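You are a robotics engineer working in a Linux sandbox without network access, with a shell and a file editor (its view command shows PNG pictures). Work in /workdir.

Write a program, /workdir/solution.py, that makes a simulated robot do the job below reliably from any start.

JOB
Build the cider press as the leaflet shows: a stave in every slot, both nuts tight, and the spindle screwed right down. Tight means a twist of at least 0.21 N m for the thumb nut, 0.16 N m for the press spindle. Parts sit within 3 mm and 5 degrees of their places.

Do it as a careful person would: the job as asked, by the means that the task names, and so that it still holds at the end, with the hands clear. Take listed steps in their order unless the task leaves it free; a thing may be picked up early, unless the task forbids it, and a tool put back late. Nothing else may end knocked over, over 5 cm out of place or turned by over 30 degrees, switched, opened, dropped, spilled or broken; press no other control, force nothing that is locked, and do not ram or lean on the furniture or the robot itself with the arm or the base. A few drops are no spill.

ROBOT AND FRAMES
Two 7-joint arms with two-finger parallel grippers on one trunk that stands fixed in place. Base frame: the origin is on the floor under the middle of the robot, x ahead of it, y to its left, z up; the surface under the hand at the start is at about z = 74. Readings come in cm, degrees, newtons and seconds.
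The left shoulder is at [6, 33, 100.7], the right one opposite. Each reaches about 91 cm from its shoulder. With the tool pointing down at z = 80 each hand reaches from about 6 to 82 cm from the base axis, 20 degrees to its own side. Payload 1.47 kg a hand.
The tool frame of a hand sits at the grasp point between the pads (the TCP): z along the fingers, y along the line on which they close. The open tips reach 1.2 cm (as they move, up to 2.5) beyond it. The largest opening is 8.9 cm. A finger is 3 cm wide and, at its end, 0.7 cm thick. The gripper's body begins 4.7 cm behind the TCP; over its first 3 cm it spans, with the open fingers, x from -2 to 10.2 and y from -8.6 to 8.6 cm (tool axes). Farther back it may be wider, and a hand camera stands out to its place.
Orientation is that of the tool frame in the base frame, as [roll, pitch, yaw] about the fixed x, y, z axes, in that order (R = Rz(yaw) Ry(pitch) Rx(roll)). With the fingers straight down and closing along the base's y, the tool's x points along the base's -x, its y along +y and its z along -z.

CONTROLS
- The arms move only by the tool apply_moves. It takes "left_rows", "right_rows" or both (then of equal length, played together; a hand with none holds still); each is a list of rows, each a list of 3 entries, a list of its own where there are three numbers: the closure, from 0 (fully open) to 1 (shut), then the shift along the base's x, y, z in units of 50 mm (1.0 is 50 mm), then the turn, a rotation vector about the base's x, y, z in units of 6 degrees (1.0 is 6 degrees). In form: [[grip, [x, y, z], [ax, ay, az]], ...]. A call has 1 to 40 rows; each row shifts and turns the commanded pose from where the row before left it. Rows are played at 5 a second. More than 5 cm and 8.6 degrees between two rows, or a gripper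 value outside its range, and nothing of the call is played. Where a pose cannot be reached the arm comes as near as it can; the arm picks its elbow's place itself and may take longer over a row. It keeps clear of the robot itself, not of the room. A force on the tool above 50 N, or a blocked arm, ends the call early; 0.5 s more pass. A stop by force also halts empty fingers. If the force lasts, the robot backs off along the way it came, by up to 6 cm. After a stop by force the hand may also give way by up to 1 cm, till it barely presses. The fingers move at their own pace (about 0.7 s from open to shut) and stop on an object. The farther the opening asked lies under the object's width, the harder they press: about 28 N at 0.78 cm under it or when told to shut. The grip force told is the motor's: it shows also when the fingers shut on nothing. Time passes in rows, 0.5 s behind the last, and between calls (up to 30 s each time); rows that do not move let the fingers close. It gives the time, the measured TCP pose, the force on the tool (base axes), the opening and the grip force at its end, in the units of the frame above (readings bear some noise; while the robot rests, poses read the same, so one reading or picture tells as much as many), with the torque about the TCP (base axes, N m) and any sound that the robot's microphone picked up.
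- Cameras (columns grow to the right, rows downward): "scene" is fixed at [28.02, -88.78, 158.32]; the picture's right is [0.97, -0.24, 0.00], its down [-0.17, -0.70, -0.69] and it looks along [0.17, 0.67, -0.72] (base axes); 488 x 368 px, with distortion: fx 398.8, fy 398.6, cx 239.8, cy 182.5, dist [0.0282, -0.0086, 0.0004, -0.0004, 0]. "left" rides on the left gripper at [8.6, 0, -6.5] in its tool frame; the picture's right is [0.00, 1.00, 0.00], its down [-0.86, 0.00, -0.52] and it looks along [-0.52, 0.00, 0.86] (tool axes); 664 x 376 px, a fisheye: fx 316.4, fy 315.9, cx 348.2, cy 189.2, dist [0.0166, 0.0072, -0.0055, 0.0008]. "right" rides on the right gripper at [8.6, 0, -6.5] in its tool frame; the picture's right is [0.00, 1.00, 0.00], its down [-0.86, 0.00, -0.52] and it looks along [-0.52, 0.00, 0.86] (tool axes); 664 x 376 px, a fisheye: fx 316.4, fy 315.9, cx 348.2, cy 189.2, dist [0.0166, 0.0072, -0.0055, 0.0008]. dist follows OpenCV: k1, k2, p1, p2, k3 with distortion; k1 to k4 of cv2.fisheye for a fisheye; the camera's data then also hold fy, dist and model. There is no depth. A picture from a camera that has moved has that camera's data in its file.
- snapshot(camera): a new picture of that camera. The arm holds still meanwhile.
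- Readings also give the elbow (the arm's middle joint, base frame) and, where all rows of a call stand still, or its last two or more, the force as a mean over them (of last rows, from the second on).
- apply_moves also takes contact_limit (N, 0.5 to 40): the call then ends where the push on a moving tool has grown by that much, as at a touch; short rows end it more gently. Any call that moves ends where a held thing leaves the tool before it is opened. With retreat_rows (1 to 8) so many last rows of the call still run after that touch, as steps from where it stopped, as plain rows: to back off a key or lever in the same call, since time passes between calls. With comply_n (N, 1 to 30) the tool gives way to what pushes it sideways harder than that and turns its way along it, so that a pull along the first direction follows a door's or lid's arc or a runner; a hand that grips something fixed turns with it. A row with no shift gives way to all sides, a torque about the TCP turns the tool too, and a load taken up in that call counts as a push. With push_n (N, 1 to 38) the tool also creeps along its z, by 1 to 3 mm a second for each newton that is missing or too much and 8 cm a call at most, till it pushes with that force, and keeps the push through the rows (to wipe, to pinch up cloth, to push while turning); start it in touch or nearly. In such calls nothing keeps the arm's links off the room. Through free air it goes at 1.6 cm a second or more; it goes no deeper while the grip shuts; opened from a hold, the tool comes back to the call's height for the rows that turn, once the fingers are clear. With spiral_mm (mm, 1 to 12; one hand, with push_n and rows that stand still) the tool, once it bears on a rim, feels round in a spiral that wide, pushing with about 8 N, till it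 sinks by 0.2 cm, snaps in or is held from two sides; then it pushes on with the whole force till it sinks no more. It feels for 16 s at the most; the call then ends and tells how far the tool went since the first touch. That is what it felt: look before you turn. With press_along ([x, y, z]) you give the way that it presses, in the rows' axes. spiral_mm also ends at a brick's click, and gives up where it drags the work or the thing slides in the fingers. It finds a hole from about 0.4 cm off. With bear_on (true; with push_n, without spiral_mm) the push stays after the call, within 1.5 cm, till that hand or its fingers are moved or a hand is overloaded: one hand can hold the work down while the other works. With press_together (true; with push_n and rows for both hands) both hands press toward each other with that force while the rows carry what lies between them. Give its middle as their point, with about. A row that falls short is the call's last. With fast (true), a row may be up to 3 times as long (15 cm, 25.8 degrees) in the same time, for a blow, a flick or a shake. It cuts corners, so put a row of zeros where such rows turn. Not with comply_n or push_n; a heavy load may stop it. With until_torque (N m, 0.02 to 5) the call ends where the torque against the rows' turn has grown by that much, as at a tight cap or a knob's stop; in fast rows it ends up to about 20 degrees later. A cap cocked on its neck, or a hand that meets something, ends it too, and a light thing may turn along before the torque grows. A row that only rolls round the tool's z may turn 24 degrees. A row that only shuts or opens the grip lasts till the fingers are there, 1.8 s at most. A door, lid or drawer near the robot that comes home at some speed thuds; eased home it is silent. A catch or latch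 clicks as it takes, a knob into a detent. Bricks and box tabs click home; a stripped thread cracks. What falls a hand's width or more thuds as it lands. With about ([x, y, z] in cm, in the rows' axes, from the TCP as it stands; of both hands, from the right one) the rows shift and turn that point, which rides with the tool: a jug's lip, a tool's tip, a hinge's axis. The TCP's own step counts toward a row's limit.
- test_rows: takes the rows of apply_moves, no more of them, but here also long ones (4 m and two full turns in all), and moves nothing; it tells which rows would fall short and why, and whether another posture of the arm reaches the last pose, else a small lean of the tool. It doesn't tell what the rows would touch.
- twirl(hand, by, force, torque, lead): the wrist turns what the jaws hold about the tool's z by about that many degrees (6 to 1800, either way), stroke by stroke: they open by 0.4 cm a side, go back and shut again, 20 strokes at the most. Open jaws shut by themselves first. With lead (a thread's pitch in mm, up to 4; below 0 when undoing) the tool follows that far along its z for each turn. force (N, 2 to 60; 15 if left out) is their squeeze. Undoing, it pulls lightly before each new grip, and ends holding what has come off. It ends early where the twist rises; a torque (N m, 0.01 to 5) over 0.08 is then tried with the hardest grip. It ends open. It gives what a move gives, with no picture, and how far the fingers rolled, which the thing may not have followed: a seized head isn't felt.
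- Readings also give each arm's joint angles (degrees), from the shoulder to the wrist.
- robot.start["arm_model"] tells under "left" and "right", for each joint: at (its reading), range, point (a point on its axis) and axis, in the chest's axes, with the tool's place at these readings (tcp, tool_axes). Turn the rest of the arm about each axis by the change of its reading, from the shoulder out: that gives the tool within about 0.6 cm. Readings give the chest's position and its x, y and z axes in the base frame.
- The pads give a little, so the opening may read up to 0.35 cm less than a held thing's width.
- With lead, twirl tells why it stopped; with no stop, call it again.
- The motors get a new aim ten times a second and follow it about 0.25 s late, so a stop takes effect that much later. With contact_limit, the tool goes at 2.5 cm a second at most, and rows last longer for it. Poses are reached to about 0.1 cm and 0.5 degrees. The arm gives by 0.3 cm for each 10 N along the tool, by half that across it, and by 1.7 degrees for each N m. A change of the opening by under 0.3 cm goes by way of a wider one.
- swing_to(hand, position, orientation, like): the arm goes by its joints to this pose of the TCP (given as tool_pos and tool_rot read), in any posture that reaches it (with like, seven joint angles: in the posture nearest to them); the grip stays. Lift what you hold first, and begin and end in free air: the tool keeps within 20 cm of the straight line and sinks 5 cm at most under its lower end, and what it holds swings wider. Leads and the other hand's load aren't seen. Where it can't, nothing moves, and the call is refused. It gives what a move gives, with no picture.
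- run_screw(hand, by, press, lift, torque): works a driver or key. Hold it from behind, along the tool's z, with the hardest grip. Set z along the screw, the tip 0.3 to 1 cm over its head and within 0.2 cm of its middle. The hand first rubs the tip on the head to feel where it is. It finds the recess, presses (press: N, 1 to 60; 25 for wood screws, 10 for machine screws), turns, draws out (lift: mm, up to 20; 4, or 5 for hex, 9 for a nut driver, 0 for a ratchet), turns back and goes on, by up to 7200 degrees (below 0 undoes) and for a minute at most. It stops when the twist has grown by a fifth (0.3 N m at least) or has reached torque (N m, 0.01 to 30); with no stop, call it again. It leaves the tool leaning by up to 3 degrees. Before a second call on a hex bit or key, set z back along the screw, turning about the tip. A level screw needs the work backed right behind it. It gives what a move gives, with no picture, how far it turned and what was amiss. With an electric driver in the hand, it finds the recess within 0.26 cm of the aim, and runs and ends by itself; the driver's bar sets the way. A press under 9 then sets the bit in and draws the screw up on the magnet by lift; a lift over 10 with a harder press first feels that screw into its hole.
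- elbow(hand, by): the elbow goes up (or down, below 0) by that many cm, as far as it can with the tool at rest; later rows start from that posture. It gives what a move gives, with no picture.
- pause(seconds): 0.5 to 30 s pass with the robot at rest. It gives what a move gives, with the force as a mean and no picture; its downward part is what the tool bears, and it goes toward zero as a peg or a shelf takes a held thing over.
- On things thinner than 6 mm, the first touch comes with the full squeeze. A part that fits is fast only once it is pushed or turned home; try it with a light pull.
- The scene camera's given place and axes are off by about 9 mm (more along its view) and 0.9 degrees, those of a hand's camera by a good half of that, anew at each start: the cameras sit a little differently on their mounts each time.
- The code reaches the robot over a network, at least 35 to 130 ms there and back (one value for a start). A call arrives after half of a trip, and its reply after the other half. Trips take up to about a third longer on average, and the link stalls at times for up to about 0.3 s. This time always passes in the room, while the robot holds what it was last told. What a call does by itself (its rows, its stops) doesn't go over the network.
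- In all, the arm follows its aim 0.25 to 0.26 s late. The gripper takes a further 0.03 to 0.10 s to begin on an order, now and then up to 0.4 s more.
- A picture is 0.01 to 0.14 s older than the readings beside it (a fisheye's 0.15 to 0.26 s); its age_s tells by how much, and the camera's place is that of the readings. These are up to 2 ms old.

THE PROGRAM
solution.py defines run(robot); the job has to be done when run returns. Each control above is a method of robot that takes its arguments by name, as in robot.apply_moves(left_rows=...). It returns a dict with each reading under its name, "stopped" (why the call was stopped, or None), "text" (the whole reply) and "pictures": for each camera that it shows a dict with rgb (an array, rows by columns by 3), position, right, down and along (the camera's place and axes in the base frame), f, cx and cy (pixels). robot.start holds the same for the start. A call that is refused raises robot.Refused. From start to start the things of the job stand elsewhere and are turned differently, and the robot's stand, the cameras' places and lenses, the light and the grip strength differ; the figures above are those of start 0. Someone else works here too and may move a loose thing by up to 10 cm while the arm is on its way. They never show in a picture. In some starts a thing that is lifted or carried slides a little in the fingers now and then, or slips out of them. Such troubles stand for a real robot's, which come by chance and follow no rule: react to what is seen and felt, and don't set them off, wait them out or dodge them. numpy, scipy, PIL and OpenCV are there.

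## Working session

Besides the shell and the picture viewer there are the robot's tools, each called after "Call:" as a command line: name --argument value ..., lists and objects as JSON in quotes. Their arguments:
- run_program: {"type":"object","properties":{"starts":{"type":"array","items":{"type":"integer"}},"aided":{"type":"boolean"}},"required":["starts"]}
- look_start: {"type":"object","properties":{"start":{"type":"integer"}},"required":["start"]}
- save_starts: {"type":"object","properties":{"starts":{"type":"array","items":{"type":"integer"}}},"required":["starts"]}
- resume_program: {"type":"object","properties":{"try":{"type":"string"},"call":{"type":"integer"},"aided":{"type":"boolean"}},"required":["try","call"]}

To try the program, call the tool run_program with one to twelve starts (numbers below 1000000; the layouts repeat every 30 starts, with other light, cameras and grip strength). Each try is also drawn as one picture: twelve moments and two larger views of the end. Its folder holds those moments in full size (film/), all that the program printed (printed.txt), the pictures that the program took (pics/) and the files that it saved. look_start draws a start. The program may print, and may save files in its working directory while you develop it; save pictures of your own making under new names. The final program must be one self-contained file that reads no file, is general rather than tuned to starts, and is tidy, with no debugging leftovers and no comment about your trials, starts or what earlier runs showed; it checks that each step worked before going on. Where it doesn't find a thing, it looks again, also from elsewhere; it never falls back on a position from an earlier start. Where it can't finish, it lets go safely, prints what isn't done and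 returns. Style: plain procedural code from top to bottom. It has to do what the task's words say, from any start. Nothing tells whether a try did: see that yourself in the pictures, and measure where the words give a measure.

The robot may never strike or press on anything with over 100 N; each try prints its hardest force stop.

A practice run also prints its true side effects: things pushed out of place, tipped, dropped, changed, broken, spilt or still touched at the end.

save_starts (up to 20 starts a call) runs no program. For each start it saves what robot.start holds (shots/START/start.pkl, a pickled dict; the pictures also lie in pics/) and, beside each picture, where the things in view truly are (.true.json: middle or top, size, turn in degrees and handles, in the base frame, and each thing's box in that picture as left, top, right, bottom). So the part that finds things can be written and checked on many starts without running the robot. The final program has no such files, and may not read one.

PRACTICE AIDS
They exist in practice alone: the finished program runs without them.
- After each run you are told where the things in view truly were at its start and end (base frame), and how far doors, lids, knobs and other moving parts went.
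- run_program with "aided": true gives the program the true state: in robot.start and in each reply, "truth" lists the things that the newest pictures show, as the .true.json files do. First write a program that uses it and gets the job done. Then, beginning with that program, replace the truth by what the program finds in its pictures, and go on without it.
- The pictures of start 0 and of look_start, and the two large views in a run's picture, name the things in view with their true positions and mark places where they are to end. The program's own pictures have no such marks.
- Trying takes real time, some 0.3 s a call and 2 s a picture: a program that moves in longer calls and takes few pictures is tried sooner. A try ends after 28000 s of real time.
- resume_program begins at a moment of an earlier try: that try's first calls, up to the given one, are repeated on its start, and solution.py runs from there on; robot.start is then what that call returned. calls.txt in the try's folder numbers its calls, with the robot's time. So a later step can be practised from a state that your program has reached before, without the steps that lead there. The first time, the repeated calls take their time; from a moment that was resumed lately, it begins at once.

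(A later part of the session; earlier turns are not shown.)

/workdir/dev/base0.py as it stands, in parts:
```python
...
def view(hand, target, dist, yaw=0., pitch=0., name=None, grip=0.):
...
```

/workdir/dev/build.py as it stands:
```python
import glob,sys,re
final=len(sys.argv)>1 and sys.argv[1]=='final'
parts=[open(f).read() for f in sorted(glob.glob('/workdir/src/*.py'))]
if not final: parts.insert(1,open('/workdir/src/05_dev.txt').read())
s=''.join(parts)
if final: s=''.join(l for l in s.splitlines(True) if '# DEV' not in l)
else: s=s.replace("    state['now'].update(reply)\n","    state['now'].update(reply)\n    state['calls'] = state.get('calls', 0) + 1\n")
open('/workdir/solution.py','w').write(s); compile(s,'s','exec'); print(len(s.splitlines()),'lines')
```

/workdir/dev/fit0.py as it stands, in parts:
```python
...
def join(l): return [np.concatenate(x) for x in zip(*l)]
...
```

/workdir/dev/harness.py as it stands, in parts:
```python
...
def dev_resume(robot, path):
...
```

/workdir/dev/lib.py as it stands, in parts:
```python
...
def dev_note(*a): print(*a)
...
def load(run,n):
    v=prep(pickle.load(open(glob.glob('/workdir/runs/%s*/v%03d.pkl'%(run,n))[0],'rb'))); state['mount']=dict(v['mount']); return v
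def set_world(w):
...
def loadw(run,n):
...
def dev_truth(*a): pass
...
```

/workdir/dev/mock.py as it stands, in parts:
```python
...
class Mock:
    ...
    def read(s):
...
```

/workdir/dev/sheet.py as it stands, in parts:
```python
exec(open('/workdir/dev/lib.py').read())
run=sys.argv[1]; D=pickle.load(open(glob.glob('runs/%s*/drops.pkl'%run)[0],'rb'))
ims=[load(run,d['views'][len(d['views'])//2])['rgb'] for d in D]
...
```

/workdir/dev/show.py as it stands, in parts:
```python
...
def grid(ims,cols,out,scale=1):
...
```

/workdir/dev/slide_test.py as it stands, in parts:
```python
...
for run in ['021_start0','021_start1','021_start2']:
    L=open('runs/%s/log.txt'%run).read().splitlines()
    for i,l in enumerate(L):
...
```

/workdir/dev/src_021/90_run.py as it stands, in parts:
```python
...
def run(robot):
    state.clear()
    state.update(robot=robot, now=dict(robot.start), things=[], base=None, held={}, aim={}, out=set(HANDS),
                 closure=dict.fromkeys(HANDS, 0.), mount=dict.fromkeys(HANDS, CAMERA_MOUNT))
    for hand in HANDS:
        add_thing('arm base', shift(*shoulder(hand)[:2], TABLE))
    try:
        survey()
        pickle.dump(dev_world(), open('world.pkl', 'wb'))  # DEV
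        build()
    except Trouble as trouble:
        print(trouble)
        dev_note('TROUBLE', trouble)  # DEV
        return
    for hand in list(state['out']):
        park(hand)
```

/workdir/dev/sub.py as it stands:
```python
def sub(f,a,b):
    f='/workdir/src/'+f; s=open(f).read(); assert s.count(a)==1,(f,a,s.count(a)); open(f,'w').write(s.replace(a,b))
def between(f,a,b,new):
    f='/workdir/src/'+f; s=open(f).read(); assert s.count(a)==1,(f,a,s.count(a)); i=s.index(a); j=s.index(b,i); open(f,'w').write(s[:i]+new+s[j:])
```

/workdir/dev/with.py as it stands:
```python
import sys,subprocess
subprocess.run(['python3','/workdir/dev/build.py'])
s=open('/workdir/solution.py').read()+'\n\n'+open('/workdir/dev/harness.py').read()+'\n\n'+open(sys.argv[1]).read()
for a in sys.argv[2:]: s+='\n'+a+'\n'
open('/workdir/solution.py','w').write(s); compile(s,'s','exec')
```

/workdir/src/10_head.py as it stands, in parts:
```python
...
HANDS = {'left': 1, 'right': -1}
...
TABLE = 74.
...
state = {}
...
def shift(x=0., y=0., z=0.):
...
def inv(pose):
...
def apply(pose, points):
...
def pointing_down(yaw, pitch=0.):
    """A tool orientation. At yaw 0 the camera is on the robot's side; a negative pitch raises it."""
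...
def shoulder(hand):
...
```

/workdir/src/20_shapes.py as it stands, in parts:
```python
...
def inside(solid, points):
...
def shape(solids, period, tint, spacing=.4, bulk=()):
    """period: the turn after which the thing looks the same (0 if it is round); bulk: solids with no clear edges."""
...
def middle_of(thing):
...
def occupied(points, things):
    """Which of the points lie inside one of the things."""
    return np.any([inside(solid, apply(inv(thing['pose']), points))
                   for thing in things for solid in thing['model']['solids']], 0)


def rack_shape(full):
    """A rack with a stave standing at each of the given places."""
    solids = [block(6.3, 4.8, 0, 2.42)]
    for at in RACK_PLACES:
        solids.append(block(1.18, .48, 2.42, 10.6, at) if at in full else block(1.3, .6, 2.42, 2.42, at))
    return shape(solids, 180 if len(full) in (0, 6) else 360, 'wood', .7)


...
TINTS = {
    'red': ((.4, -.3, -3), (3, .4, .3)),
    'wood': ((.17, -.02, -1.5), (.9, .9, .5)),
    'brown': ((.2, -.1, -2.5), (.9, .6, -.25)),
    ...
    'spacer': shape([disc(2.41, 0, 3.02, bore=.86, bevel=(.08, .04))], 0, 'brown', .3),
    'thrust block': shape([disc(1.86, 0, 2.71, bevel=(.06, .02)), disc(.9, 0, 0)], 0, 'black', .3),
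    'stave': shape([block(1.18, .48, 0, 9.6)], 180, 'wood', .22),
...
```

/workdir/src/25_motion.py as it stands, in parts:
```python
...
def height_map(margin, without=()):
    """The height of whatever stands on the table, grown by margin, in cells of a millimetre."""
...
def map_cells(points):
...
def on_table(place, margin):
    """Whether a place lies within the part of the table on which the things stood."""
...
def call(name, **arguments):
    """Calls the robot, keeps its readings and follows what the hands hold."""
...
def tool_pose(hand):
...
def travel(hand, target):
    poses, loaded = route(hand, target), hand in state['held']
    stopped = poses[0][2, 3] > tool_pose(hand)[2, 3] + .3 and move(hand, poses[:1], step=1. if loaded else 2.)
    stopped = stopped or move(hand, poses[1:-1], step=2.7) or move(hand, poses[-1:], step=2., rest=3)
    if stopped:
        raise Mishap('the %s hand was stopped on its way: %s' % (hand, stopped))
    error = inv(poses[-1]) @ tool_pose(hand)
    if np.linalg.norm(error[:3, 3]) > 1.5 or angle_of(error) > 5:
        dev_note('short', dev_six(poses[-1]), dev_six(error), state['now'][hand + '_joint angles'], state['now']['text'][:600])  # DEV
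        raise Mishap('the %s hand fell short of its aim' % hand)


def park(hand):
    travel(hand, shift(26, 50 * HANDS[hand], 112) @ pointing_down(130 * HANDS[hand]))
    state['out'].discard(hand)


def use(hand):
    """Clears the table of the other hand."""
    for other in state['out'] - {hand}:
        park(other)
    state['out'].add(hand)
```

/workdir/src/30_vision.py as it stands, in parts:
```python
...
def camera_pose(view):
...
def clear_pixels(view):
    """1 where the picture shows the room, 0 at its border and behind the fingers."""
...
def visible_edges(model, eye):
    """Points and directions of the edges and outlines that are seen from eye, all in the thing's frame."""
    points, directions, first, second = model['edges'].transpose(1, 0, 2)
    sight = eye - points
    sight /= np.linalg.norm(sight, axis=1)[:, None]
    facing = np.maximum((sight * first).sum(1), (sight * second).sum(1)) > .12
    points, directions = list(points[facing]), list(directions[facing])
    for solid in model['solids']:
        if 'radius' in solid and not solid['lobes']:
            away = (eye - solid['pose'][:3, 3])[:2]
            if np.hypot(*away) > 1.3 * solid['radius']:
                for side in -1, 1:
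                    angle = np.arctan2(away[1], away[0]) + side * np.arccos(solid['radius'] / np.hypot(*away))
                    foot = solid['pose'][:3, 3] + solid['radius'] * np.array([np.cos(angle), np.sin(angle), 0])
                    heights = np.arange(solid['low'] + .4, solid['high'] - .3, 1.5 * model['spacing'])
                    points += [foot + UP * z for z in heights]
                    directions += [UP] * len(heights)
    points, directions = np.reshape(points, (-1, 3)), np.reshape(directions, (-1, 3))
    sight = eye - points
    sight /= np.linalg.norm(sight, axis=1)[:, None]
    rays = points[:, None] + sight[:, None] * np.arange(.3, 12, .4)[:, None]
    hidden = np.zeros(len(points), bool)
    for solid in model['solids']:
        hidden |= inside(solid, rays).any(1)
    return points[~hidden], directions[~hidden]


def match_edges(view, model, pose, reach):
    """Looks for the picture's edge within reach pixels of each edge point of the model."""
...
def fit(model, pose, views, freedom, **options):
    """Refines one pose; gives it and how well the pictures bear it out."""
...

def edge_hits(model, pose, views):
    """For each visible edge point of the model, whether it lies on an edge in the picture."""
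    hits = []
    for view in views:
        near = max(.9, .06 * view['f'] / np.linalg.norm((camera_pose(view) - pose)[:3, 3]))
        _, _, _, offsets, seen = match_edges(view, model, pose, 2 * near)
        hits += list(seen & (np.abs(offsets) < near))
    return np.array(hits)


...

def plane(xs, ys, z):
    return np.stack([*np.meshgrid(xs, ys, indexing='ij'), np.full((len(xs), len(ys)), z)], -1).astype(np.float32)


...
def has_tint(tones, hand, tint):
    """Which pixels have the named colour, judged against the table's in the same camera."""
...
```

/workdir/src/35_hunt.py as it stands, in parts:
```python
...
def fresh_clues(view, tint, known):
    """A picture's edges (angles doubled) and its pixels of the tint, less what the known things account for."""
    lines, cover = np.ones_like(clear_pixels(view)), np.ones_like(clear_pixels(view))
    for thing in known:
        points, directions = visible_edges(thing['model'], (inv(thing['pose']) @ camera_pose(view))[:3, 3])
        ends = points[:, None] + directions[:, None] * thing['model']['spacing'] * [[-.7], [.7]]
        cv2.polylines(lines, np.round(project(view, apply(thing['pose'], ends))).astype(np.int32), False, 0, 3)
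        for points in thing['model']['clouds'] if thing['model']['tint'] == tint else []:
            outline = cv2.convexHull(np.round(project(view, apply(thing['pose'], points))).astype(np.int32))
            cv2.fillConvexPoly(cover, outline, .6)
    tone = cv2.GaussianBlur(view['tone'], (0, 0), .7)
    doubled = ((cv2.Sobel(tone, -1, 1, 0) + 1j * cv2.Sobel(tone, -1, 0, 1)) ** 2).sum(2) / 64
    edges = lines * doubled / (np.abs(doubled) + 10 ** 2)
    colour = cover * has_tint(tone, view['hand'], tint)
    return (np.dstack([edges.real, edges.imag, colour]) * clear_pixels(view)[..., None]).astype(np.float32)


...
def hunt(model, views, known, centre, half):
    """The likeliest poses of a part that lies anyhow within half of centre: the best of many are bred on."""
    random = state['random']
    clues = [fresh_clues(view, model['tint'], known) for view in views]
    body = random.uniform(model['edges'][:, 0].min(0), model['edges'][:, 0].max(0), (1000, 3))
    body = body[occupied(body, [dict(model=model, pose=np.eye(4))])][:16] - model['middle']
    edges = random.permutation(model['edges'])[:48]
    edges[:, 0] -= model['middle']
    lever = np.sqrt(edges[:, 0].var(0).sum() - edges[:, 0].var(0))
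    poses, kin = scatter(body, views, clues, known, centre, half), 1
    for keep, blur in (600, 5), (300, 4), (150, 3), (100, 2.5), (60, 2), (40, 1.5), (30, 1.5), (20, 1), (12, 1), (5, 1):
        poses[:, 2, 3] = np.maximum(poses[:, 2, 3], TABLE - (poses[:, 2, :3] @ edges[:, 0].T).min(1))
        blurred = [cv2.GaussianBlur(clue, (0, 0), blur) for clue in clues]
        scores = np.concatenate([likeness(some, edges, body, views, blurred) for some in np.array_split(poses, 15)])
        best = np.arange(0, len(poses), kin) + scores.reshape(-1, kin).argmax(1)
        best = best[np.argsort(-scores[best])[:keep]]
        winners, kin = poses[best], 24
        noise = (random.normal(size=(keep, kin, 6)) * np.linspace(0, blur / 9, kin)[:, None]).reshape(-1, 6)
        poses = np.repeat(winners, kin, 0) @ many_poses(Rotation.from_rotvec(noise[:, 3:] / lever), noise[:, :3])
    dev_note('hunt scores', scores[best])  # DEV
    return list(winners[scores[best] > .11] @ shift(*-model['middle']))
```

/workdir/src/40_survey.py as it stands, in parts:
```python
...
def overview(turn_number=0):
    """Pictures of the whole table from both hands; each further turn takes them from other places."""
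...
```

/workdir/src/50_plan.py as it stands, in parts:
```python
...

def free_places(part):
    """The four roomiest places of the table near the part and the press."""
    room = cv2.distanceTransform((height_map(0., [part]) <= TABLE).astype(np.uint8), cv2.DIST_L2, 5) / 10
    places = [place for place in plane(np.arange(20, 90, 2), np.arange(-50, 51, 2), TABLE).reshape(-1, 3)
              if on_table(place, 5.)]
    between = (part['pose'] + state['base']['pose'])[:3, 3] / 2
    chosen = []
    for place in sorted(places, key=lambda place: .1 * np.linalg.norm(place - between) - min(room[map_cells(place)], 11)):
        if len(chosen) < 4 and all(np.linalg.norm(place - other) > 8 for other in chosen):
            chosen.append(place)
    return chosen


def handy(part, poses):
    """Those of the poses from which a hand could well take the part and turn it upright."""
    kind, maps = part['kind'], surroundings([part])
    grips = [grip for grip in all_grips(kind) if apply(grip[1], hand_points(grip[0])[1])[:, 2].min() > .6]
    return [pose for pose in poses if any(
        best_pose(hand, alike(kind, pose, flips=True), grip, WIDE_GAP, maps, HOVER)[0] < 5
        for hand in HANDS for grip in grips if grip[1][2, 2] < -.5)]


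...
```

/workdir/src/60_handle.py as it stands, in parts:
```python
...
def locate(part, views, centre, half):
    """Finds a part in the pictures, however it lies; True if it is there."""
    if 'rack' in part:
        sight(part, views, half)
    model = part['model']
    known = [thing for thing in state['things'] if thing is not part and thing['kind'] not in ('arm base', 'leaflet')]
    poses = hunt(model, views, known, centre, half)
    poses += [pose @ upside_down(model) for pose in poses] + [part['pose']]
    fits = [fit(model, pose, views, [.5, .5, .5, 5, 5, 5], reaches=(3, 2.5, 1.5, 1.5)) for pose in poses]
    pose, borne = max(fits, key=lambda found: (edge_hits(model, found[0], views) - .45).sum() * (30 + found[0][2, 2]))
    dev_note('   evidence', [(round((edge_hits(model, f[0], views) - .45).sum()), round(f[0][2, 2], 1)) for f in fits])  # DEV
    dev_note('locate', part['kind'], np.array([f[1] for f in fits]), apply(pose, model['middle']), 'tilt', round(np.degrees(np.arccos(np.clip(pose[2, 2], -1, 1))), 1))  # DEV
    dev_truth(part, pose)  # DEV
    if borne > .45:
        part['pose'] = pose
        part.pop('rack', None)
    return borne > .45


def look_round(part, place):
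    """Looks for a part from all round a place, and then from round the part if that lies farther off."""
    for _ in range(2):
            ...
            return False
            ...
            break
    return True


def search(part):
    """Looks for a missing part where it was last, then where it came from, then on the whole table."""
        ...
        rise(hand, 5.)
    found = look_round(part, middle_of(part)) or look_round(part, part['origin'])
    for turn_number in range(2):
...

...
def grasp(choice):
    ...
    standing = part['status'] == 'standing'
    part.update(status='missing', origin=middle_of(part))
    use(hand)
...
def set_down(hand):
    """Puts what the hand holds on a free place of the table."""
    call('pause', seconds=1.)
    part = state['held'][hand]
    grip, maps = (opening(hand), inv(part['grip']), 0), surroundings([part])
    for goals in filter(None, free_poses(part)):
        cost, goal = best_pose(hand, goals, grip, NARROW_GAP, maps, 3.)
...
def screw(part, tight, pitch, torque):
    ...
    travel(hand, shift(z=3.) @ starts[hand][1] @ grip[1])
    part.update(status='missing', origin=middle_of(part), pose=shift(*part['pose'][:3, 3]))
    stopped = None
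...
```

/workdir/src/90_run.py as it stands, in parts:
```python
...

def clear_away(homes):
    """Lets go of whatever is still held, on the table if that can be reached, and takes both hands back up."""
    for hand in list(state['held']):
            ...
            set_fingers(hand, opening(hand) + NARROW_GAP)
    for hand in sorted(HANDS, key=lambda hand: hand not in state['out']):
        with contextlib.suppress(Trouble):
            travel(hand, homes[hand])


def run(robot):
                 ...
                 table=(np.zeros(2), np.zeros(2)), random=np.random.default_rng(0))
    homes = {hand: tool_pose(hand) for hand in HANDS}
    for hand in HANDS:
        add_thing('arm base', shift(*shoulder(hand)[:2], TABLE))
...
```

View /workdir/view/a.png

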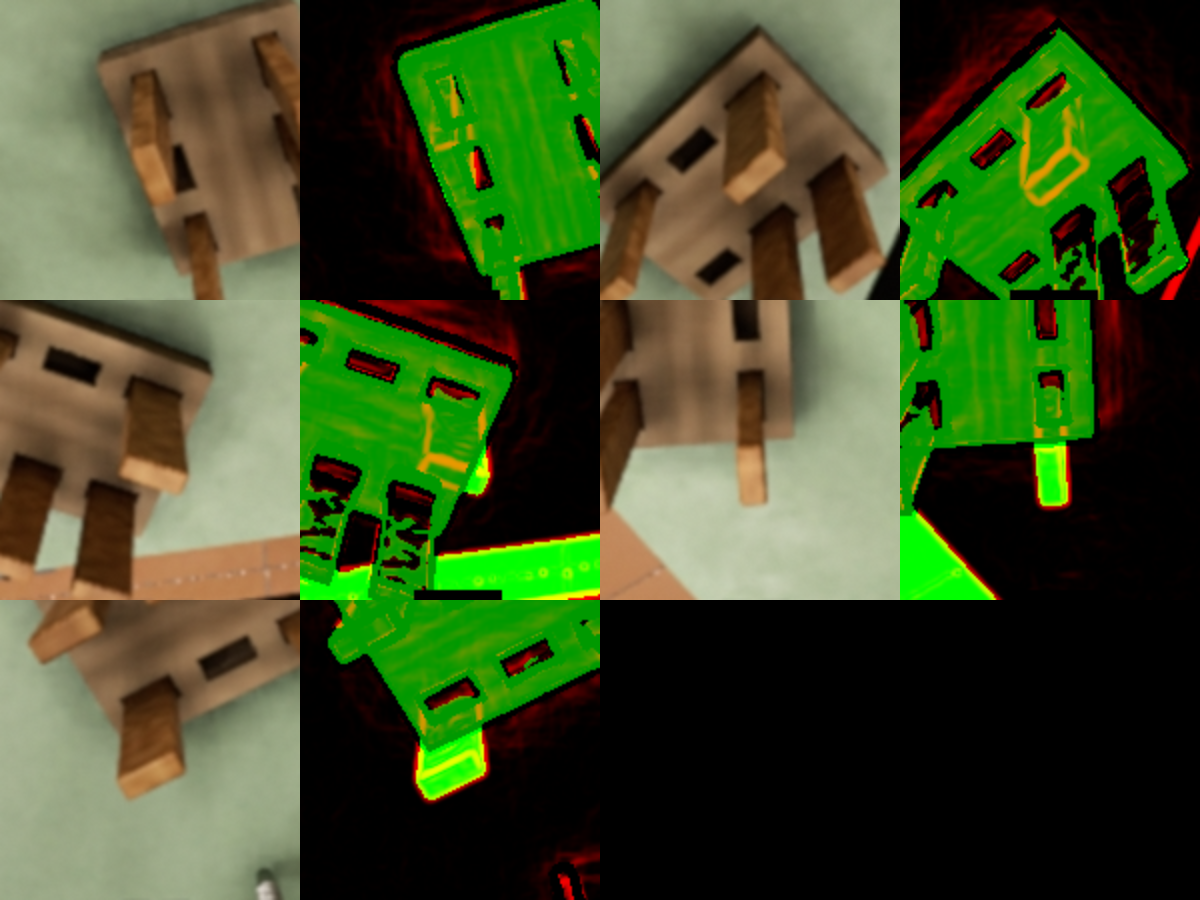

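```bash
cd /workdir && python3 - <<'E'
exec(open('dev/sub.py').read())
f='25_motion.py'
s=open('src/'+f).read(); i=s.index('def park(hand):')
open('src/'+f,'w').write(s[:i]+'''def park(hand):
    """Takes the hand aside, and the arm back into the plain posture, out of which it drifts as it works."""
    dev_note('park', hand, state['now'][hand + '_joint angles'])  # DEV
    pose = shift(55, 56 * HANDS[hand], 112) @ pointing_down(205 * HANDS[hand])
    try:
        travel(hand, pose)
    except Mishap:
        if np.linalg.norm((tool_pose(hand) - pose)[:3, 3]) > 12:
            raise
    state['aim'].pop(hand, None)
    state['out'].discard(hand)
    call('swing_to', hand=hand, position=pose[:3, 3].tolist(), like=[-25, 14, 0, 74, 0, 92, 0],
         orientation=Rotation.from_matrix(pose[:3, :3]).as_euler('xyz', degrees=True).tolist())
    dev_note('   parked', state['now'][hand + '_joint angles'])  # DEV


def use(hand):
    """Clears the table of the other hand. An upper arm that has twisted would lose reach, so it is set right."""
    for other in state['out'] - {hand}:
        park(other)
    if abs(state['now'][hand + '_joint angles'][2]) > 35:
        park(hand)
    state['out'].add(hand)
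''')
sub(f,"""    error = inv(poses[-1]) @ tool_pose(hand)
""","""    error = inv(poses[-1]) @ tool_pose(hand)
    dev_note('joints', hand, state['now'][hand + '_joint angles'])  # DEV
""")
sub(f,", state['now']['text'][:600])",", [l for l in state['now']['text'].splitlines() if 'reach' in l])")
f='50_plan.py'
between(f,"def free_places(part):","def handy(",'''def free_places(part):
    """For each hand, the three roomiest places of the table in its reach, near the part and the press."""
    room = cv2.distanceTransform((height_map(0., [part]) <= TABLE).astype(np.uint8), cv2.DIST_L2, 5) / 10
    between = (part['pose'] + state['base']['pose'])[:3, 3] / 2
    places = sorted(plane(np.arange(20, 90, 2), np.arange(-50, 51, 2), TABLE).reshape(-1, 3),
                    key=lambda place: .1 * np.linalg.norm(place - between) - min(room[map_cells(place)], 11))
    chosen = []
    for (hand, count), place in itertools.product(zip(HANDS, (3, 6)), places):
        if (len(chosen) < count and on_table(place, 5.) and 35 < np.hypot(*(place - shoulder(hand))[:2]) < 68
                and all(np.linalg.norm(place - other) > 8 for other in chosen)):
            chosen.append(place)
    return chosen


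''')
f='35_hunt.py'
between(f,'''    """A picture's edges (angles doubled)''',"    for thing in known:",'''    """A picture's edges (angles doubled) and its pixels of the tint, less what known things or the floor explain."""
    tone = cv2.GaussianBlur(view['tone'], (0, 0), .7)
    lines, cover = np.ones_like(clear_pixels(view)), np.full_like(clear_pixels(view), .5)
    table = cv2.erode(has_tint(tone, view['hand'], 'table') * clear_pixels(view), np.ones((7, 7)))
    if table.any():
        cv2.fillConvexPoly(cover, cv2.convexHull(cv2.findNonZero(table)), 1)
''')
sub(f,"""    tone = cv2.GaussianBlur(view['tone'], (0, 0), .7)
    doubled""","""    doubled""")
f='20_shapes.py'
sub(f,"""    'red': ((.4""","""    'table': ((-.1, -.15, -1), (.07, .15, .8)),
    'red': ((.4""")
sub(f,"'wood': ((.17, -.02, -1.5)","'wood': ((.17, -.02, -1.8)")
f='60_handle.py'
sub(f,"+ [part['pose']]\n","+ [part['pose'], part['origin']]\n")
sub(f,"look_round(part, part['origin'])","look_round(part, part['origin'][:3, 3])")
sub(f,"part.update(status='missing', origin=middle_of(part))","part.update(status='missing', origin=part['pose'])")
sub(f,"origin=middle_of(part), pose=shift","origin=part['pose'], pose=shift")
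sub(f,"""    call('pause', seconds=1.)
    part = state['held'][hand]
""","""    call('pause', seconds=1.)
    use(hand)
    part = state['held'][hand]
""")
f='90_run.py'
sub(f,"def clear_away(homes):","def clear_away():")
sub(f,"and takes both hands back up.","and takes the hands aside.")
sub(f,"""    for hand in sorted(HANDS, key=lambda hand: hand not in state['out']):
        with contextlib.suppress(Trouble):
            travel(hand, homes[hand])
""","""    for hand in list(state['out']):
        with contextlib.suppress(Trouble):
            park(hand)
""")
sub(f,"    homes = {hand: tool_pose(hand) for hand in HANDS}\n","")
sub(f,"clear_away(homes)","clear_away()")
E
cat > dev/t2.py <<'E'
exec(open('/workdir/dev/lib.py').read())
run='025_start123'; ims=[]
for first,cnt in (52,4),(56,5),(61,8),(77,5):
    loadw(run,52); V=[load(run,n) for n in range(first,first+cnt)]
    part=[t for t in state['things'] if t['status']=='missing'][0]
    part['origin']=part['pose']
    print(locate(part,V,middle_of(part),60. if cnt==8 else 20.))
    known = [thing for thing in state['things'] if thing is not part and thing['kind'] not in ('arm base', 'leaflet')]
    for v in V[1:3]:
        c=fresh_clues(v,'wood',known); ims+=[v['rgb'],(255*np.dstack([np.hypot(c[...,0],c[...,1]),c[...,2],has_tint(v['tone'],v['hand'],'table')*.6])).astype(np.uint8)]
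grid(ims,4,'view/a.png',.55)
E
python3 dev/t2.py | cut -c1-200
```

```text
hunt scores [0.11 0.11 0.11 0.11 0.11]
   evidence [(-4, 1.0), (-4, 1.0)]
locate stave [0.44 0.44] [ 36.15 -37.97  82.38] tilt 0.5
False
hunt scores [0.12 0.12 0.11 0.11 0.11]
   evidence [(75, -1.0), (75, -1.0), (69, -1.0), (68, -1.0), (74, -1.0), (77, 1.0), (74, 1.0), (73, 1.0), (64, 1.0), (80, 1.0), (-26, 1.0), (-26, 1.0)]
locate stave [0.62 0.61 0.6  0.6  0.61 0.62 0.61 0.61 0.59 0.62 0.39 0.39] [ 36.07 -37.96  79.77] tilt 0.9
True
hunt scores [0.07 0.07 0.07 0.07 0.07]
   evidence [(-3, 1.0), (-3, 1.0)]
locate stave [0.44 0.44] [ 35.93 -38.57  81.54] tilt 2.3
False
hunt scores [0.11 0.11 0.11 0.11 0.11]
   evidence [(109, -1.0), (110, -1.0), (116, 1.0), (114, 1.0), (-20, 1.0), (-20, 1.0)]
locate stave [0.69 0.69 0.7  0.7  0.4  0.4 ] [ 36.07 -37.92  79.8 ] tilt 1.4
True
```

View /workdir/view/a.png

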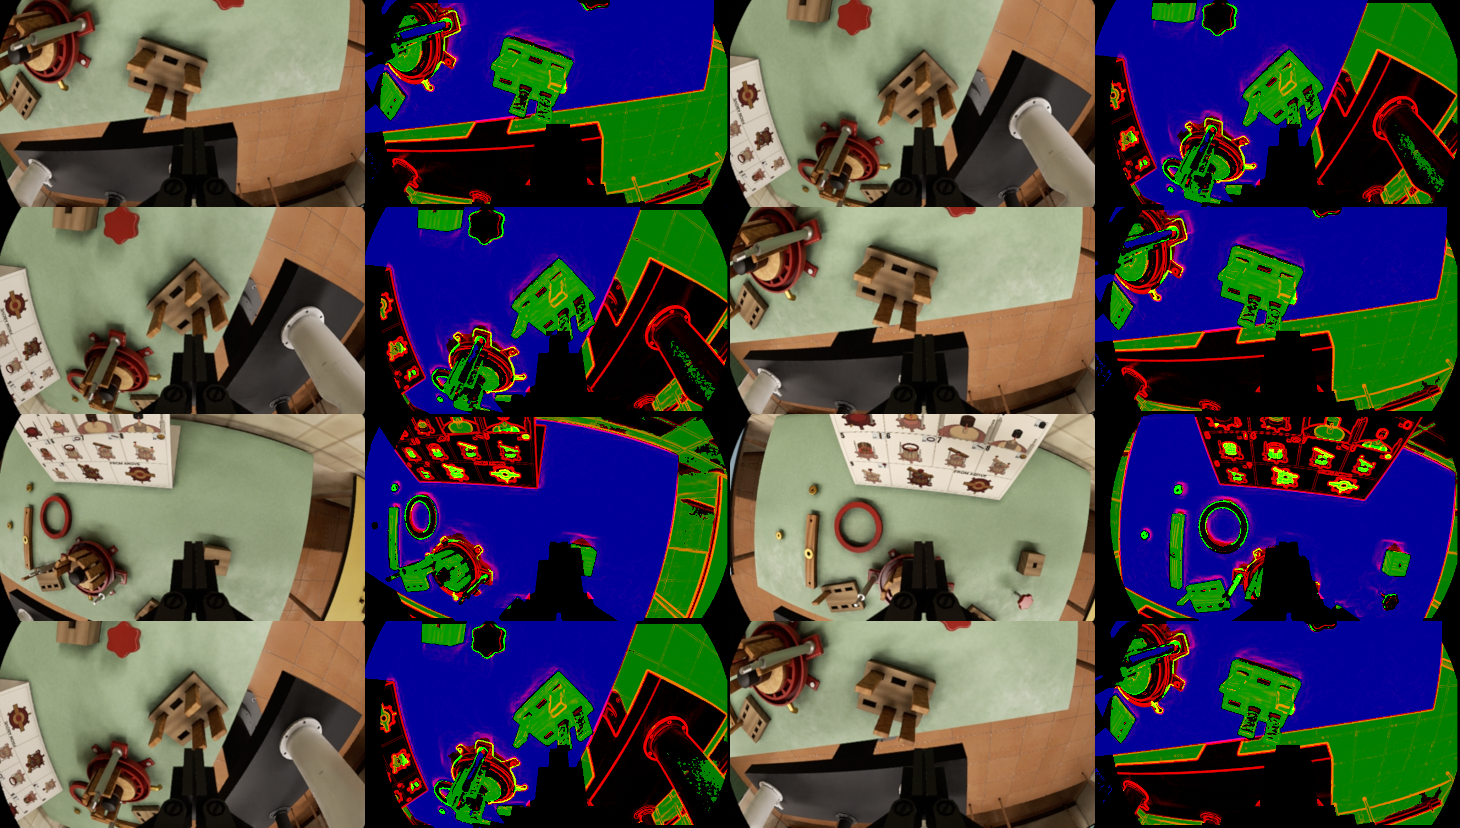

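```bash
cd /workdir && python3 - <<'E'
exec(open('dev/sub.py').read())
f='30_vision.py'
between(f,"def edge_hits(","def plane(",'''def edge_hits(model, pose, views, known=()):
    """For each edge point of the model that no known thing hides, whether it lies on an edge in the picture."""
    hits = []
    for view in views:
        eye = camera_pose(view)[:3, 3]
        near = max(.9, .06 * view['f'] / np.linalg.norm(eye - pose[:3, 3]))
        points, _, _, offsets, seen = match_edges(view, model, pose, 2 * near)
        rays = eye + (apply(pose, points) - eye)[:, None] * np.linspace(.5, .985, 25)[:, None]
        hits += list((seen & (np.abs(offsets) < near))[~occupied(rays, known).any(1)])
    return np.array(hits)


def support(model, pose, views, known=()):
    hits = edge_hits(model, pose, views, known)
    return hits.sum() / max(len(hits), .2 * len(model['edges']))


''')
f='20_shapes.py'
between(f,"    return np.any([inside(solid","def rack_shape",'''    taken = np.zeros(points.shape[:-1], bool)
    for thing in things:
        local = apply(inv(thing['pose']), points)
        for solid in thing['model']['solids']:
            taken |= inside(solid, local)
    return taken


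''')
f='30_vision.py'
sub(f,"""    hidden = np.zeros(len(points), bool)
    for solid in model['solids']:
        hidden |= inside(solid, rays).any(1)
""","""    hidden = occupied(rays, [dict(model=model, pose=np.eye(4))]).any(1)
""")
f='35_hunt.py'
sub(f,"""    return list(winners[scores[best] > .11] @ shift(*-model['middle']))
""","""    return [pose @ shift(*-model['middle']) for pose in winners[scores[best] > .07]
            if occupied(apply(pose, body), known).mean() < .5]

""")
f='60_handle.py'
between(f,"    fits = [fit(model, pose, views","def look_round(",'''    poses = [fit(model, pose, views, [.5, .5, .5, 5, 5, 5], reaches=(3, 2.5, 1.5, 1.5))[0] for pose in poses]
    pose = max(poses, key=lambda pose: (edge_hits(model, pose, views, known) - .45).sum() * (30 + pose[2, 2]))
    dev_note('   evidence', [(round((edge_hits(model, f, views, known) - .45).sum()), round(f[2, 2], 1)) for f in poses])  # DEV
    dev_note('locate', part['kind'], round(support(model, pose, views, known), 2), apply(pose, model['middle']), 'tilt', round(np.degrees(np.arccos(np.clip(pose[2, 2], -1, 1))), 1))  # DEV
    dev_truth(part, pose)  # DEV
    if support(model, pose, views, known) < .52:
        return False
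    part['pose'] = pose
    part.pop('rack', None)
    return True


''')
E
python3 dev/t2.py | cut -c1-200; cat > dev/hunt_test.py <<'E'
exec(open('/workdir/dev/lib.py').read())
import re
for run in sys.argv[1:]:
    folder=glob.glob('runs/%s*'%run)[0]; pics=[]; calls=[]
    log=open(folder+'/log.txt').read().splitlines()
    D=pickle.load(open(folder+'/drops.pkl','rb')); L=[l for l in log if '] locate' in l]
    for d,l in zip(D,L):
        loadw(run,d['views'][0]); V=[load(run,n) for n in d['views']]
        part=state['things'][d['index']]; t0=time.time(); part['origin']=part['pose']
        if run=='023' and 6<D.index(d)<14 and part['kind']=='thrust block': continue
        ok=locate(part,V,d['centre'],20. if len(V)<8 else 60.)
        print('      was',l[l.rindex('['):],ok,'%.1fs'%(time.time()-t0))
E
python3 dev/hunt_test.py 022 > /tmp/h1.txt 2>&1 & python3 dev/hunt_test.py 023 > /tmp/h2.txt 2>&1; wait; cat /tmp/h1.txt /tmp/h2.txt | grep "locate\|was\|Error\|line" | paste - - | cut -c1-170
```

```text
hunt scores [0.11 0.11 0.11 0.11 0.11]
   evidence [(73, -1.0), (70, -1.0), (78, 1.0), (70, -1.0), (76, -1.0), (71, 1.0), (78, 1.0), (78, -1.0), (72, 1.0), (76, 1.0), (-4, 1.0), (-4, 1.0)]
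locate stave 0.72 [ 36.08 -37.93  79.76] tilt 1.1
True
hunt scores [0.12 0.12 0.11 0.11 0.11]
   evidence [(101, -1.0), (102, -1.0), (95, -1.0), (82, -1.0), (100, -1.0), (100, 1.0), (97, 1.0), (96, 1.0), (82, 1.0), (100, 1.0), (-26, 1.0), (-26, 1.0)]
locate stave 0.71 [ 36.07 -37.96  79.77] tilt 0.9
True
hunt scores [0.07 0.07 0.07 0.07 0.07]
   evidence [(-1, 1.0), (-1, 1.0)]
locate stave 0.45 [ 35.93 -38.57  81.54] tilt 2.3
False
hunt scores [0.11 0.11 0.11 0.11 0.11]
   evidence [(116, -1.0), (117, -1.0), (115, -1.0), (114, -1.0), (117, -1.0), (122, 1.0), (120, 1.0), (121, 1.0), (118, 1.0), (115, 1.0), (-20, 1.0), (-20, 1.0)]
locate stave 0.77 [ 36.07 -37.92  79.8 ] tilt 1.4
True
locate plate 0.96 [50.29 -5.06 76.86] tilt 26.4	      was [50.29 -5.06 76.86] tilt 26.4 True 13.7s
locate spacer 0.93 [ 78.33 -11.67  76.15] tilt 89.1	      was [ 78.33 -11.67  76.15] tilt 89.1 True 13.2s
locate spacer 0.81 [ 78.31 -11.7   76.19] tilt 90.8	      was [ 78.3  -11.64  76.18] tilt 89.6 True 12.1s
locate thrust block 0.87 [ 70.72 -20.26  76.09] tilt 142.8	      was [ 70.7  -20.23  76.06] tilt 39.0 True 13.2s
locate thrust block 0.79 [ 70.03 -11.91  75.85] tilt 179.8	      was [ 70.03 -11.9   75.82] tilt 0.7 True 13.0s
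locate thrust block 0.82 [ 48.05 -33.99  75.89] tilt 179.7	      was [ 48.05 -33.99  75.85] tilt 0.6 True 12.5s
locate thrust block 0.83 [ 48.09 -34.04  75.87] tilt 179.7	      was [ 48.09 -34.03  75.83] tilt 0.7 True 12.8s
locate stave 0.71 [51.82 -6.17 78.69] tilt 0.7	      was [51.82 -6.17 78.69] tilt 0.7 True 13.0s
locate stave 0.79 [58.77 13.24 78.89] tilt 86.5	      was [58.77 13.24 78.9 ] tilt 86.5 True 13.1s
locate stave 0.78 [58.78 13.2  78.94] tilt 91.7	      was [58.79 13.2  78.94] tilt 88.3 True 12.1s
locate stave 0.69 [51.11 18.77 78.74] tilt 0.4	      was [51.11 18.78 78.74] tilt 0.4 True 12.1s
locate stave 0.75 [ 54.87 -13.5   79.73] tilt 0.5	      was [ 54.87 -13.5   79.73] tilt 0.5 True 12.3s
locate stave 0.9 [64.53 17.17 74.72] tilt 94.2	      was [64.53 17.17 74.71] tilt 85.8 True 9.8s
locate stave 0.91 [45.66 14.04 74.36] tilt 88.4	      was [45.66 14.04 74.36] tilt 88.4 True 10.1s
locate stave 0.88 [40.15 15.82 74.4 ] tilt 89.7	      was [40.15 15.82 74.4 ] tilt 89.8 True 8.9s
locate stave 0.77 [51.98 16.09 78.76] tilt 0.4	      was [51.98 16.09 78.76] tilt 0.4 True 8.5s
locate stave 0.83 [55.54 -6.72 77.11] tilt 57.9	      was [55.54 -6.72 77.11] tilt 57.9 True 8.6s
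locate stave 0.94 [ 71.66 -12.1   74.53] tilt 89.3	      was [ 71.65 -12.09  74.52] tilt 89.2 True 8.1s
locate stave 0.83 [64.05 -5.97 78.77] tilt 0.1	      was [64.05 -5.97 78.77] tilt 0.1 True 9.8s
locate hoop 0.92 [69.7  19.86 74.9 ] tilt 0.6	      was [69.7  19.86 74.9 ] tilt 0.6 True 10.3s
```

```bash
cd /workdir; tail -5 /tmp/h1.txt | cut -c1-200; grep -c "" /tmp/h1.txt; grep -c "locate" runs/022_start1/log.txt; cat > dev/post2.py <<'E'
_travel = travel
def look(hand): return None
def trips(hand, n):
    s = HANDS[hand]
    for k in range(n):
        for p, yaw, pitch in (((54.3, 22.6, 104), 180, 0), ((68.4, -1.6, 104), 120, -15), ((34, 30, 97), 100, 0), ((60, -5, 104), 200, 0), ((30, 8, 97), 250, 0), ((62, 0, 104), 60, 0)):
            if p[0] < 55: use(hand)
            try: travel(hand, shift(p[0], s * p[1], p[2]) @ pointing_down(s * yaw, pitch))
            except Mishap as e: dev_note('MISHAP', e)
def run(robot):
    dev_resume(robot, '/workdir/runs/025_start140/world.pkl'); state['out'] = set(HANDS); state['closure'] = dict.fromkeys(HANDS, 0.)
    state['things'] = [t for t in state['things'] if t['kind'] in ('arm base', 'leaflet', 'base')]
    for h in HANDS: dev_note('start', h, state['now'][h + '_joint angles'])
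    overview()
    trips('right', 2)
    use('left')
    for k in range(3):   # twist the left arm on purpose
        for T in (shift(26, 50, 112) @ pointing_down(130), shift(44, 10, 112) @ pointing_down(170, -28), shift(62, -2, 104) @ pointing_down(270)):
            with contextlib.suppress(Mishap): travel('left', T)
    for T in (shift(26, 50, 112) @ pointing_down(130), shift(54, 22, 100) @ pointing_down(180), shift(68.4, -1.6, 104) @ pointing_down(120, -15)):
        with contextlib.suppress(Mishap): travel('left', T)
    trips('left', 1)
    clear_away()
E
python3 dev/with.py dev/post2.py
```

```text
0
0
1493 lines
```

Call:
run_program --starts '[8,11,22]'

```text
start 8: the program ran to its end; ended at 243 s after 93 calls; force stops 0; side effects: none; picture: runs/027_start8/film.png
truly, at the start (base frame, cm): oak stave middle [50.5, 20.9, 79.8], turned -122.0 degrees; oak stave middle [48.4, 17.5, 79.8], turned -122.0 degrees; oak stave middle [46.3, 14.1, 79.8], turned -122.0 degrees; oak stave middle [55.5, 17.9, 79.8], turned -122.0 degrees; oak stave middle [53.4, 14.5, 79.8], turned -122.0 degrees; oak stave middle [51.2, 11.1, 79.8], turned -122.0 degrees; oak stave middle [44.7, -23.3, 79.8], turned -91.0 degrees; oak stave middle [44.6, -27.3, 79.8], turned -91.0 degrees; oak stave middle [44.6, -31.3, 79.8], turned -91.0 degrees; oak stave middle [50.5, -23.4, 79.8], turned -91.0 degrees; oak stave middle [50.4, -27.4, 79.8], turned -91.0 degrees; oak stave middle [50.4, -31.4, 79.8], turned -91.0 degrees; pressing plate middle [65.0, -31.9, 77.0], turned -117.0 degrees; spacer block middle [51.6, -48.7, 75.5], turned -156.0 degrees; iron thrust block middle [62.1, -59.0, 75.6], turned 40.0 degrees; basket hoop middle [69.3, 9.6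, 75.0], turned -92.0 degrees
truly, at the end (base frame, cm): oak stave middle [50.5, 20.9, 79.8], turned -122.0 degrees; oak stave middle [48.4, 17.5, 79.8], turned -122.0 degrees; oak stave middle [46.3, 14.1, 79.8], turned -122.0 degrees; oak stave middle [55.5, 17.9, 79.8], turned -122.0 degrees; oak stave middle [53.4, 14.5, 79.8], turned -122.0 degrees; oak stave middle [51.2, 11.1, 79.8], turned -122.0 degrees; oak stave middle [44.7, -23.3, 79.8], turned -91.0 degrees; oak stave middle [44.6, -27.3, 79.8], turned -91.0 degrees; oak stave middle [44.6, -31.3, 79.8], turned -91.0 degrees; oak stave middle [50.5, -23.4, 79.8], turned -91.0 degrees; oak stave middle [50.4, -27.4, 79.8], turned -91.0 degrees; oak stave middle [50.4, -31.4, 79.8], turned -91.0 degrees; pressing plate middle [65.0, -31.9, 77.0], turned -117.0 degrees; spacer block middle [51.6, -48.7, 75.5], turned -156.0 degrees; iron thrust block middle [62.1, -59.0, 75.6], turned 40.0 degrees; basket hoop middle [69.3, 9.6, 75.0], turned -92.0 degrees

start 11: the program ran to its end; ended at 232 s after 93 calls; force stops 0; side effects: none; picture: runs/027_start11/film.png
truly, at the start (base frame, cm): oak stave middle [38.2, 35.8, 79.8], turned -95.0 degrees; oak stave middle [37.8, 31.8, 79.8], turned -95.0 degrees; oak stave middle [37.5, 27.8, 79.8], turned -95.0 degrees; oak stave middle [43.9, 35.3, 79.8], turned -95.0 degrees; oak stave middle [43.6, 31.4, 79.8], turned -95.0 degrees; oak stave middle [43.3, 27.4, 79.8], turned -95.0 degrees; oak stave middle [34.9, -10.5, 79.8], turned -91.0 degrees; oak stave middle [34.8, -14.5, 79.8], turned -91.0 degrees; oak stave middle [34.8, -18.5, 79.8], turned -91.0 degrees; oak stave middle [40.7, -10.6, 79.8], turned -91.0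 degrees; oak stave middle [40.6, -14.6, 79.8], turned -91.0 degrees; oak stave middle [40.6, -18.5, 79.8], turned -91.0 degrees; pressing plate middle [39.1, 0.1, 77.0], turned -18.0 degrees; spacer block middle [55.6, -34.7, 75.5], turned 90.0 degrees; iron thrust block middle [42.3, -34.6, 75.6], turned -96.0 degrees; basket hoop middle [65.2, 29.6, 75.0], turned -79.0 degrees
truly, at the end (base frame, cm): oak stave middle [38.2, 35.8, 79.8], turned -95.0 degrees; oak stave middle [37.8, 31.8, 79.8], turned -95.0 degrees; oak stave middle [37.5, 27.8, 79.8], turned -95.0 degrees; oak stave middle [43.9, 35.3, 79.8], turned -95.0 degrees; oak stave middle [43.6, 31.4, 79.8], turned -95.0 degrees; oak stave middle [43.3, 27.4, 79.8], turned -95.0 degrees; oak stave middle [34.9, -10.5, 79.8], turned -91.0 degrees; oak stave middle [34.8, -14.5, 79.8], turned -91.0 degrees; oak stave middle [34.8, -18.5, 79.8], turned -91.0 degrees; oak stave middle [40.7, -10.6, 79.8], turned -91.0 degrees; oak stave middle [40.6, -14.6, 79.8], turned -91.0 degrees; oak stave middle [40.6, -18.5, 79.8], turned -91.0 degrees; pressing plate middle [39.1, 0.1, 77.0], turned -18.0 degrees; spacer block middle [55.6, -34.7, 75.5], turned 90.0 degrees; iron thrust block middle [42.3, -34.6, 75.6], turned -96.0 degrees; basket hoop middle [65.2, 29.6, 75.0], turned -79.0 degrees

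start 22: the program ran to its end; ended at 235 s after 93 calls; force stops 0; side effects: none; picture: runs/027_start22/film.png
truly, at the start (base frame, cm): oak stave middle [52.5, 14.3, 79.8], turned -85.0 degrees; oak stave middle [52.8, 10.4, 79.8], turned -85.0 degrees; oak stave middle [53.2, 6.4, 79.8], turned -85.0 degrees; oak stave middle [58.2, 14.9, 79.8], turned -85.0 degrees; oak stave middle [58.6, 10.9, 79.8], turned -85.0 degrees; oak stave middle [58.9, 6.9, 79.8], turned -85.0 degrees; oak stave middle [47.9, -21.7, 79.8], turned -103.0 degrees; oak stave middle [47.0, -25.6, 79.8], turned -103.0 degrees; oak stave middle [46.1, -29.5, 79.8], turned -103.0 degrees; oak stave middle [53.5, -23.0, 79.8], turned -103.0 degrees; oak stave middle [52.6, -26.9, 79.8], turned -103.0 degrees; oak stave middle [51.8, -30.8, 79.8], turned -103.0 degrees; pressing plate middle [76.7, -29.2, 77.0], turned 91.0 degrees; spacer block middle [52.6, -41.4, 75.5], turned 21.0 degrees; iron thrust block middle [65.5, -19.3, 75.6], turned -144.0 degrees; basket hoop middle [52.9, 37.4, 75.0], turned 163.0 degrees
truly, at the end (base frame, cm): oak stave middle [52.5, 14.3, 79.8], turned -85.0 degrees; oak stave middle [52.8, 10.4, 79.8], turned -85.0 degrees; oak stave middle [53.2, 6.4, 79.8], turned -85.0 degrees; oak stave middle [58.2, 14.9, 79.8], turned -85.0 degrees; oak stave middle [58.6, 10.9, 79.8], turned -85.0 degrees; oak stave middle [58.9, 6.9, 79.8], turned -85.0 degrees; oak stave middle [47.9, -21.7, 79.8], turned -103.0 degrees; oak stave middle [47.0, -25.6, 79.8], turned -103.0 degrees; oak stave middle [46.1, -29.5, 79.8], turned -103.0 degrees; oak stave middle [53.5, -23.0, 79.8], turned -103.0 degrees; oak stave middle [52.6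, -26.9, 79.8], turned -103.0 degrees; oak stave middle [51.8, -30.8, 79.8], turned -103.0 degrees; pressing plate middle [76.7, -29.2, 77.0], turned 91.0 degrees; spacer block middle [52.6, -41.4, 75.5], turned 21.0 degrees; iron thrust block middle [65.5, -19.3, 75.6], turned -144.0 degrees; basket hoop middle [52.9, 37.4, 75.0], turned 163.0 degrees
```

```bash
cd /workdir; for r in runs/027_start*; do echo == $r; python3 - $r <<'E'
import sys,re
out=[]
for l in open(sys.argv[1]+'/log.txt'):
    m=re.search(r'joints (\w+) \[(.*)\]',l)
    if m: j=eval('['+m[2]+']'); out.append('%s%d/%d'%(m[1][0],j[1],j[2]))
    else:
        if out: print('     ',' '.join(out)); out=[]
        print(l.strip()[:200])
E
done
```

```text
== runs/027_start11
[1 1s] start left [-73.8, -23.1, 42.2, 114.9, 15.4, 82.9, 144.1]
[1 1s] start right [28.6, 6.8, 9.9, 86.9, -1.2, 86.4, -141.4]
[1 1s] park right [28.6, 6.8, 9.9, 86.9, -1.2, 86.4, -141.4]
      r16/-21
[4 9s]    parked [-24.4, 15.0, -0.9, 72.8, 0.1, 92.3, -0.4]
[4 9s] park left [-73.7, -23.0, 42.2, 114.8, 15.4, 82.9, 144.2]
      l19/46
[7 17s]    parked [-24.8, 14.8, -0.5, 73.0, 0.2, 92.1, -0.2]
      l-37/0 l5/6 l10/18 l-28/21
[16 34s] park left [9.7, -28.3, 21.3, 126.7, 0.3, 53.6, 20.8]
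      l15/-14
[19 41s]    parked [-20.9, 14.9, -5.2, 73.1, 1.1, 92.0, -1.0]
      r-37/0 r5/6 r10/17 r-28/20 r3/10 r46/20 r-38/9
[34 72s] MISHAP there is no clear way for the right hand
      r-54/57 r-48/136
[38 85s] park right [-132.7, -48.0, 136.7, 42.0, 31.0, 97.8, -100.4]
      r-32/102
[42 96s]    parked [-25.2, 14.9, 0.2, 72.9, -0.2, 92.1, -0.1]
      r3/16 r46/26 r-39/13
[48 111s] MISHAP there is no clear way for the right hand
      r-61/58 r-48/134
[52 124s] park right [-131.1, -48.1, 134.1, 43.1, 32.6, 97.5, -101.0]
      r-34/100
[56 135s]    parked [-25.0, 14.9, 0.0, 73.0, -0.2, 92.2, 0.0]
      l-41/-10 l-43/46 l-41/-11 l-42/46 l-41/-11 l-43/46 l-41/-11 l3/30 l48/36
[75 185s] park left [11.7, 48.7, 36.1, 43.3, -20.1, 79.8, -24.7]
      l15/15
[79 194s]    parked [-25.1, 15.3, -0.1, 72.3, 0.2, 92.8, -0.4]
      l3/16 l45/26 l-39/13
[85 208s] MISHAP there is no clear way for the left hand
      l-61/58 l-48/134
[89 221s] park left [-131.2, -48.2, 134.1, 43.0, 32.5, 97.6, -100.8]
      l-34/100
[93 232s]    parked [-25.1, 14.8, 0.0, 73.1, 0.0, 92.0, -0.3]
== runs/027_start22
[1 1s] start left [84.0, -38.5, -47.2, 119.6, -27.2, 88.9, -135.7]
[1 1s] start right [55.2, -20.0, -17.2, 118.4, -5.9, 80.9, -140.1]
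[1 1s] park right [55.2, -20.0, -17.2, 118.4, -5.9, 80.9, -140.1]
      r18/-38
[4 10s]    parked [-24.4, 14.9, -1.0, 72.9, 0.2, 92.2, -0.3]
[4 10s] park left [84.0, -38.5, -47.2, 119.6, -27.2, 88.9, -135.7]
      l28/-69
[7 19s]    parked [-24.1, 14.8, -1.5, 73.2, 0.6, 92.0, -0.6]
      l-37/0 l6/5 l10/17 l-28/21
[16 36s] park left [9.5, -28.5, 21.4, 126.8, 0.4, 53.4, 20.8]
      l15/-15
[19 43s]    parked [-24.5, 15.0, -1.0, 72.7, 0.4, 92.4, -0.3]
      r-37/0 r6/6 r10/17 r-28/20 r2/10 r46/20 r-38/8
[34 75s] MISHAP there is no clear way for the right hand
      r-55/57 r-47/136
[38 88s] park right [-132.4, -47.9, 136.4, 42.1, 31.0, 98.0, -100.2]
      r-32/102
[42 99s]    parked [-24.3, 14.6, -1.2, 73.4, 0.4, 91.8, -0.3]
      r3/15 r46/25 r-39/13
[48 114s] MISHAP there is no clear way for the right hand
      r-60/58 r-48/134
[52 127s] park right [-132.0, -48.8, 134.7, 41.4, 32.4, 98.2, -100.7]
      r-34/100
[56 138s]    parked [-25.0, 14.9, -0.2, 73.1, 0.1, 92.0, 0.0]
      l-41/-10 l-44/46 l-41/-11 l-43/46 l-41/-11 l-44/46 l-41/-11 l3/30 l49/38
[75 188s] park left [11.1, 49.3, 38.1, 43.0, -21.9, 80.3, -24.3]
      l15/20
[79 197s]    parked [-28.1, 14.9, 3.8, 73.1, -1.1, 92.1, 0.7]
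      l3/20 l48/28 l-39/13
[85 212s] MISHAP there is no clear way for the left hand
      l-60/58 l-48/134
[89 225s] park left [-131.4, -48.4, 134.1, 42.5, 32.5, 97.8, -100.7]
      l-33/100
[93 235s]    parked [-24.7, 14.7, -0.6, 73.4, 0.1, 91.9, -0.1]
== runs/027_start8
[1 1s] start left [105.7, -43.5, -58.0, 114.4, -35.8, 91.9, -124.9]
[1 1s] start right [57.0, -24.1, -19.5, 119.6, -7.9, 83.3, -140.0]
[1 1s] park right [57.0, -24.1, -19.5, 119.6, -7.9, 83.3, -140.0]
      r18/-43
[4 10s]    parked [-24.5, 14.8, -0.9, 73.1, 0.3, 92.1, -0.2]
[4 10s] park left [105.7, -43.5, -58.0, 114.4, -35.7, 91.9, -124.9]
      l-25/-115
[7 21s]    parked [-24.3, 14.7, -1.0, 73.3, 0.2, 91.9, -0.2]
      l-37/0 l5/6 l10/17 l-28/21
[16 40s] park left [9.5, -28.5, 21.4, 126.5, 0.3, 53.9, 20.9]
      l15/-15
[19 47s]    parked [-21.5, 15.1, -4.6, 72.6, 1.3, 92.5, -0.9]
      r-37/0 r6/6 r10/17 r-28/20 r2/10 r46/20 r-38/9
[34 80s] MISHAP there is no clear way for the right hand
      r-54/57 r-48/136
[38 94s] park right [-132.8, -48.2, 136.7, 41.5, 31.1, 98.2, -99.9]
      r-31/102
[42 105s]    parked [-25.0, 15.1, -0.1, 72.8, -0.1, 92.3, 0.0]
      r3/16 r46/26 r-40/13
[48 121s] MISHAP there is no clear way for the right hand
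      r-61/58 r-47/134
[52 134s] park right [-131.2, -47.9, 134.1, 43.2, 32.4, 97.6, -101.2]
      r-34/100
[56 145s]    parked [-25.5, 14.9, 0.6, 73.0, -0.3, 92.2, 0.1]
      l-41/-11 l-44/46 l-41/-11 l-43/46 l-41/-11 l-43/46 l-41/-11 l4/29 l49/37
[75 196s] park left [11.8, 49.4, 37.3, 42.2, -21.3, 80.7, -24.4]
      l15/15
[79 205s]    parked [-24.5, 14.7, -0.8, 73.2, 0.1, 91.9, -0.3]
      l2/16 l47/25 l-39/13
[85 220s] MISHAP there is no clear way for the left hand
      l-60/58 l-47/134
[89 233s] park left [-131.0, -47.7, 134.2, 43.9, 32.6, 97.3, -101.0]
      l-33/100
[93 243s]    parked [-24.5, 14.9, -1.0, 73.2, 0.5, 92.0, -0.6]
```

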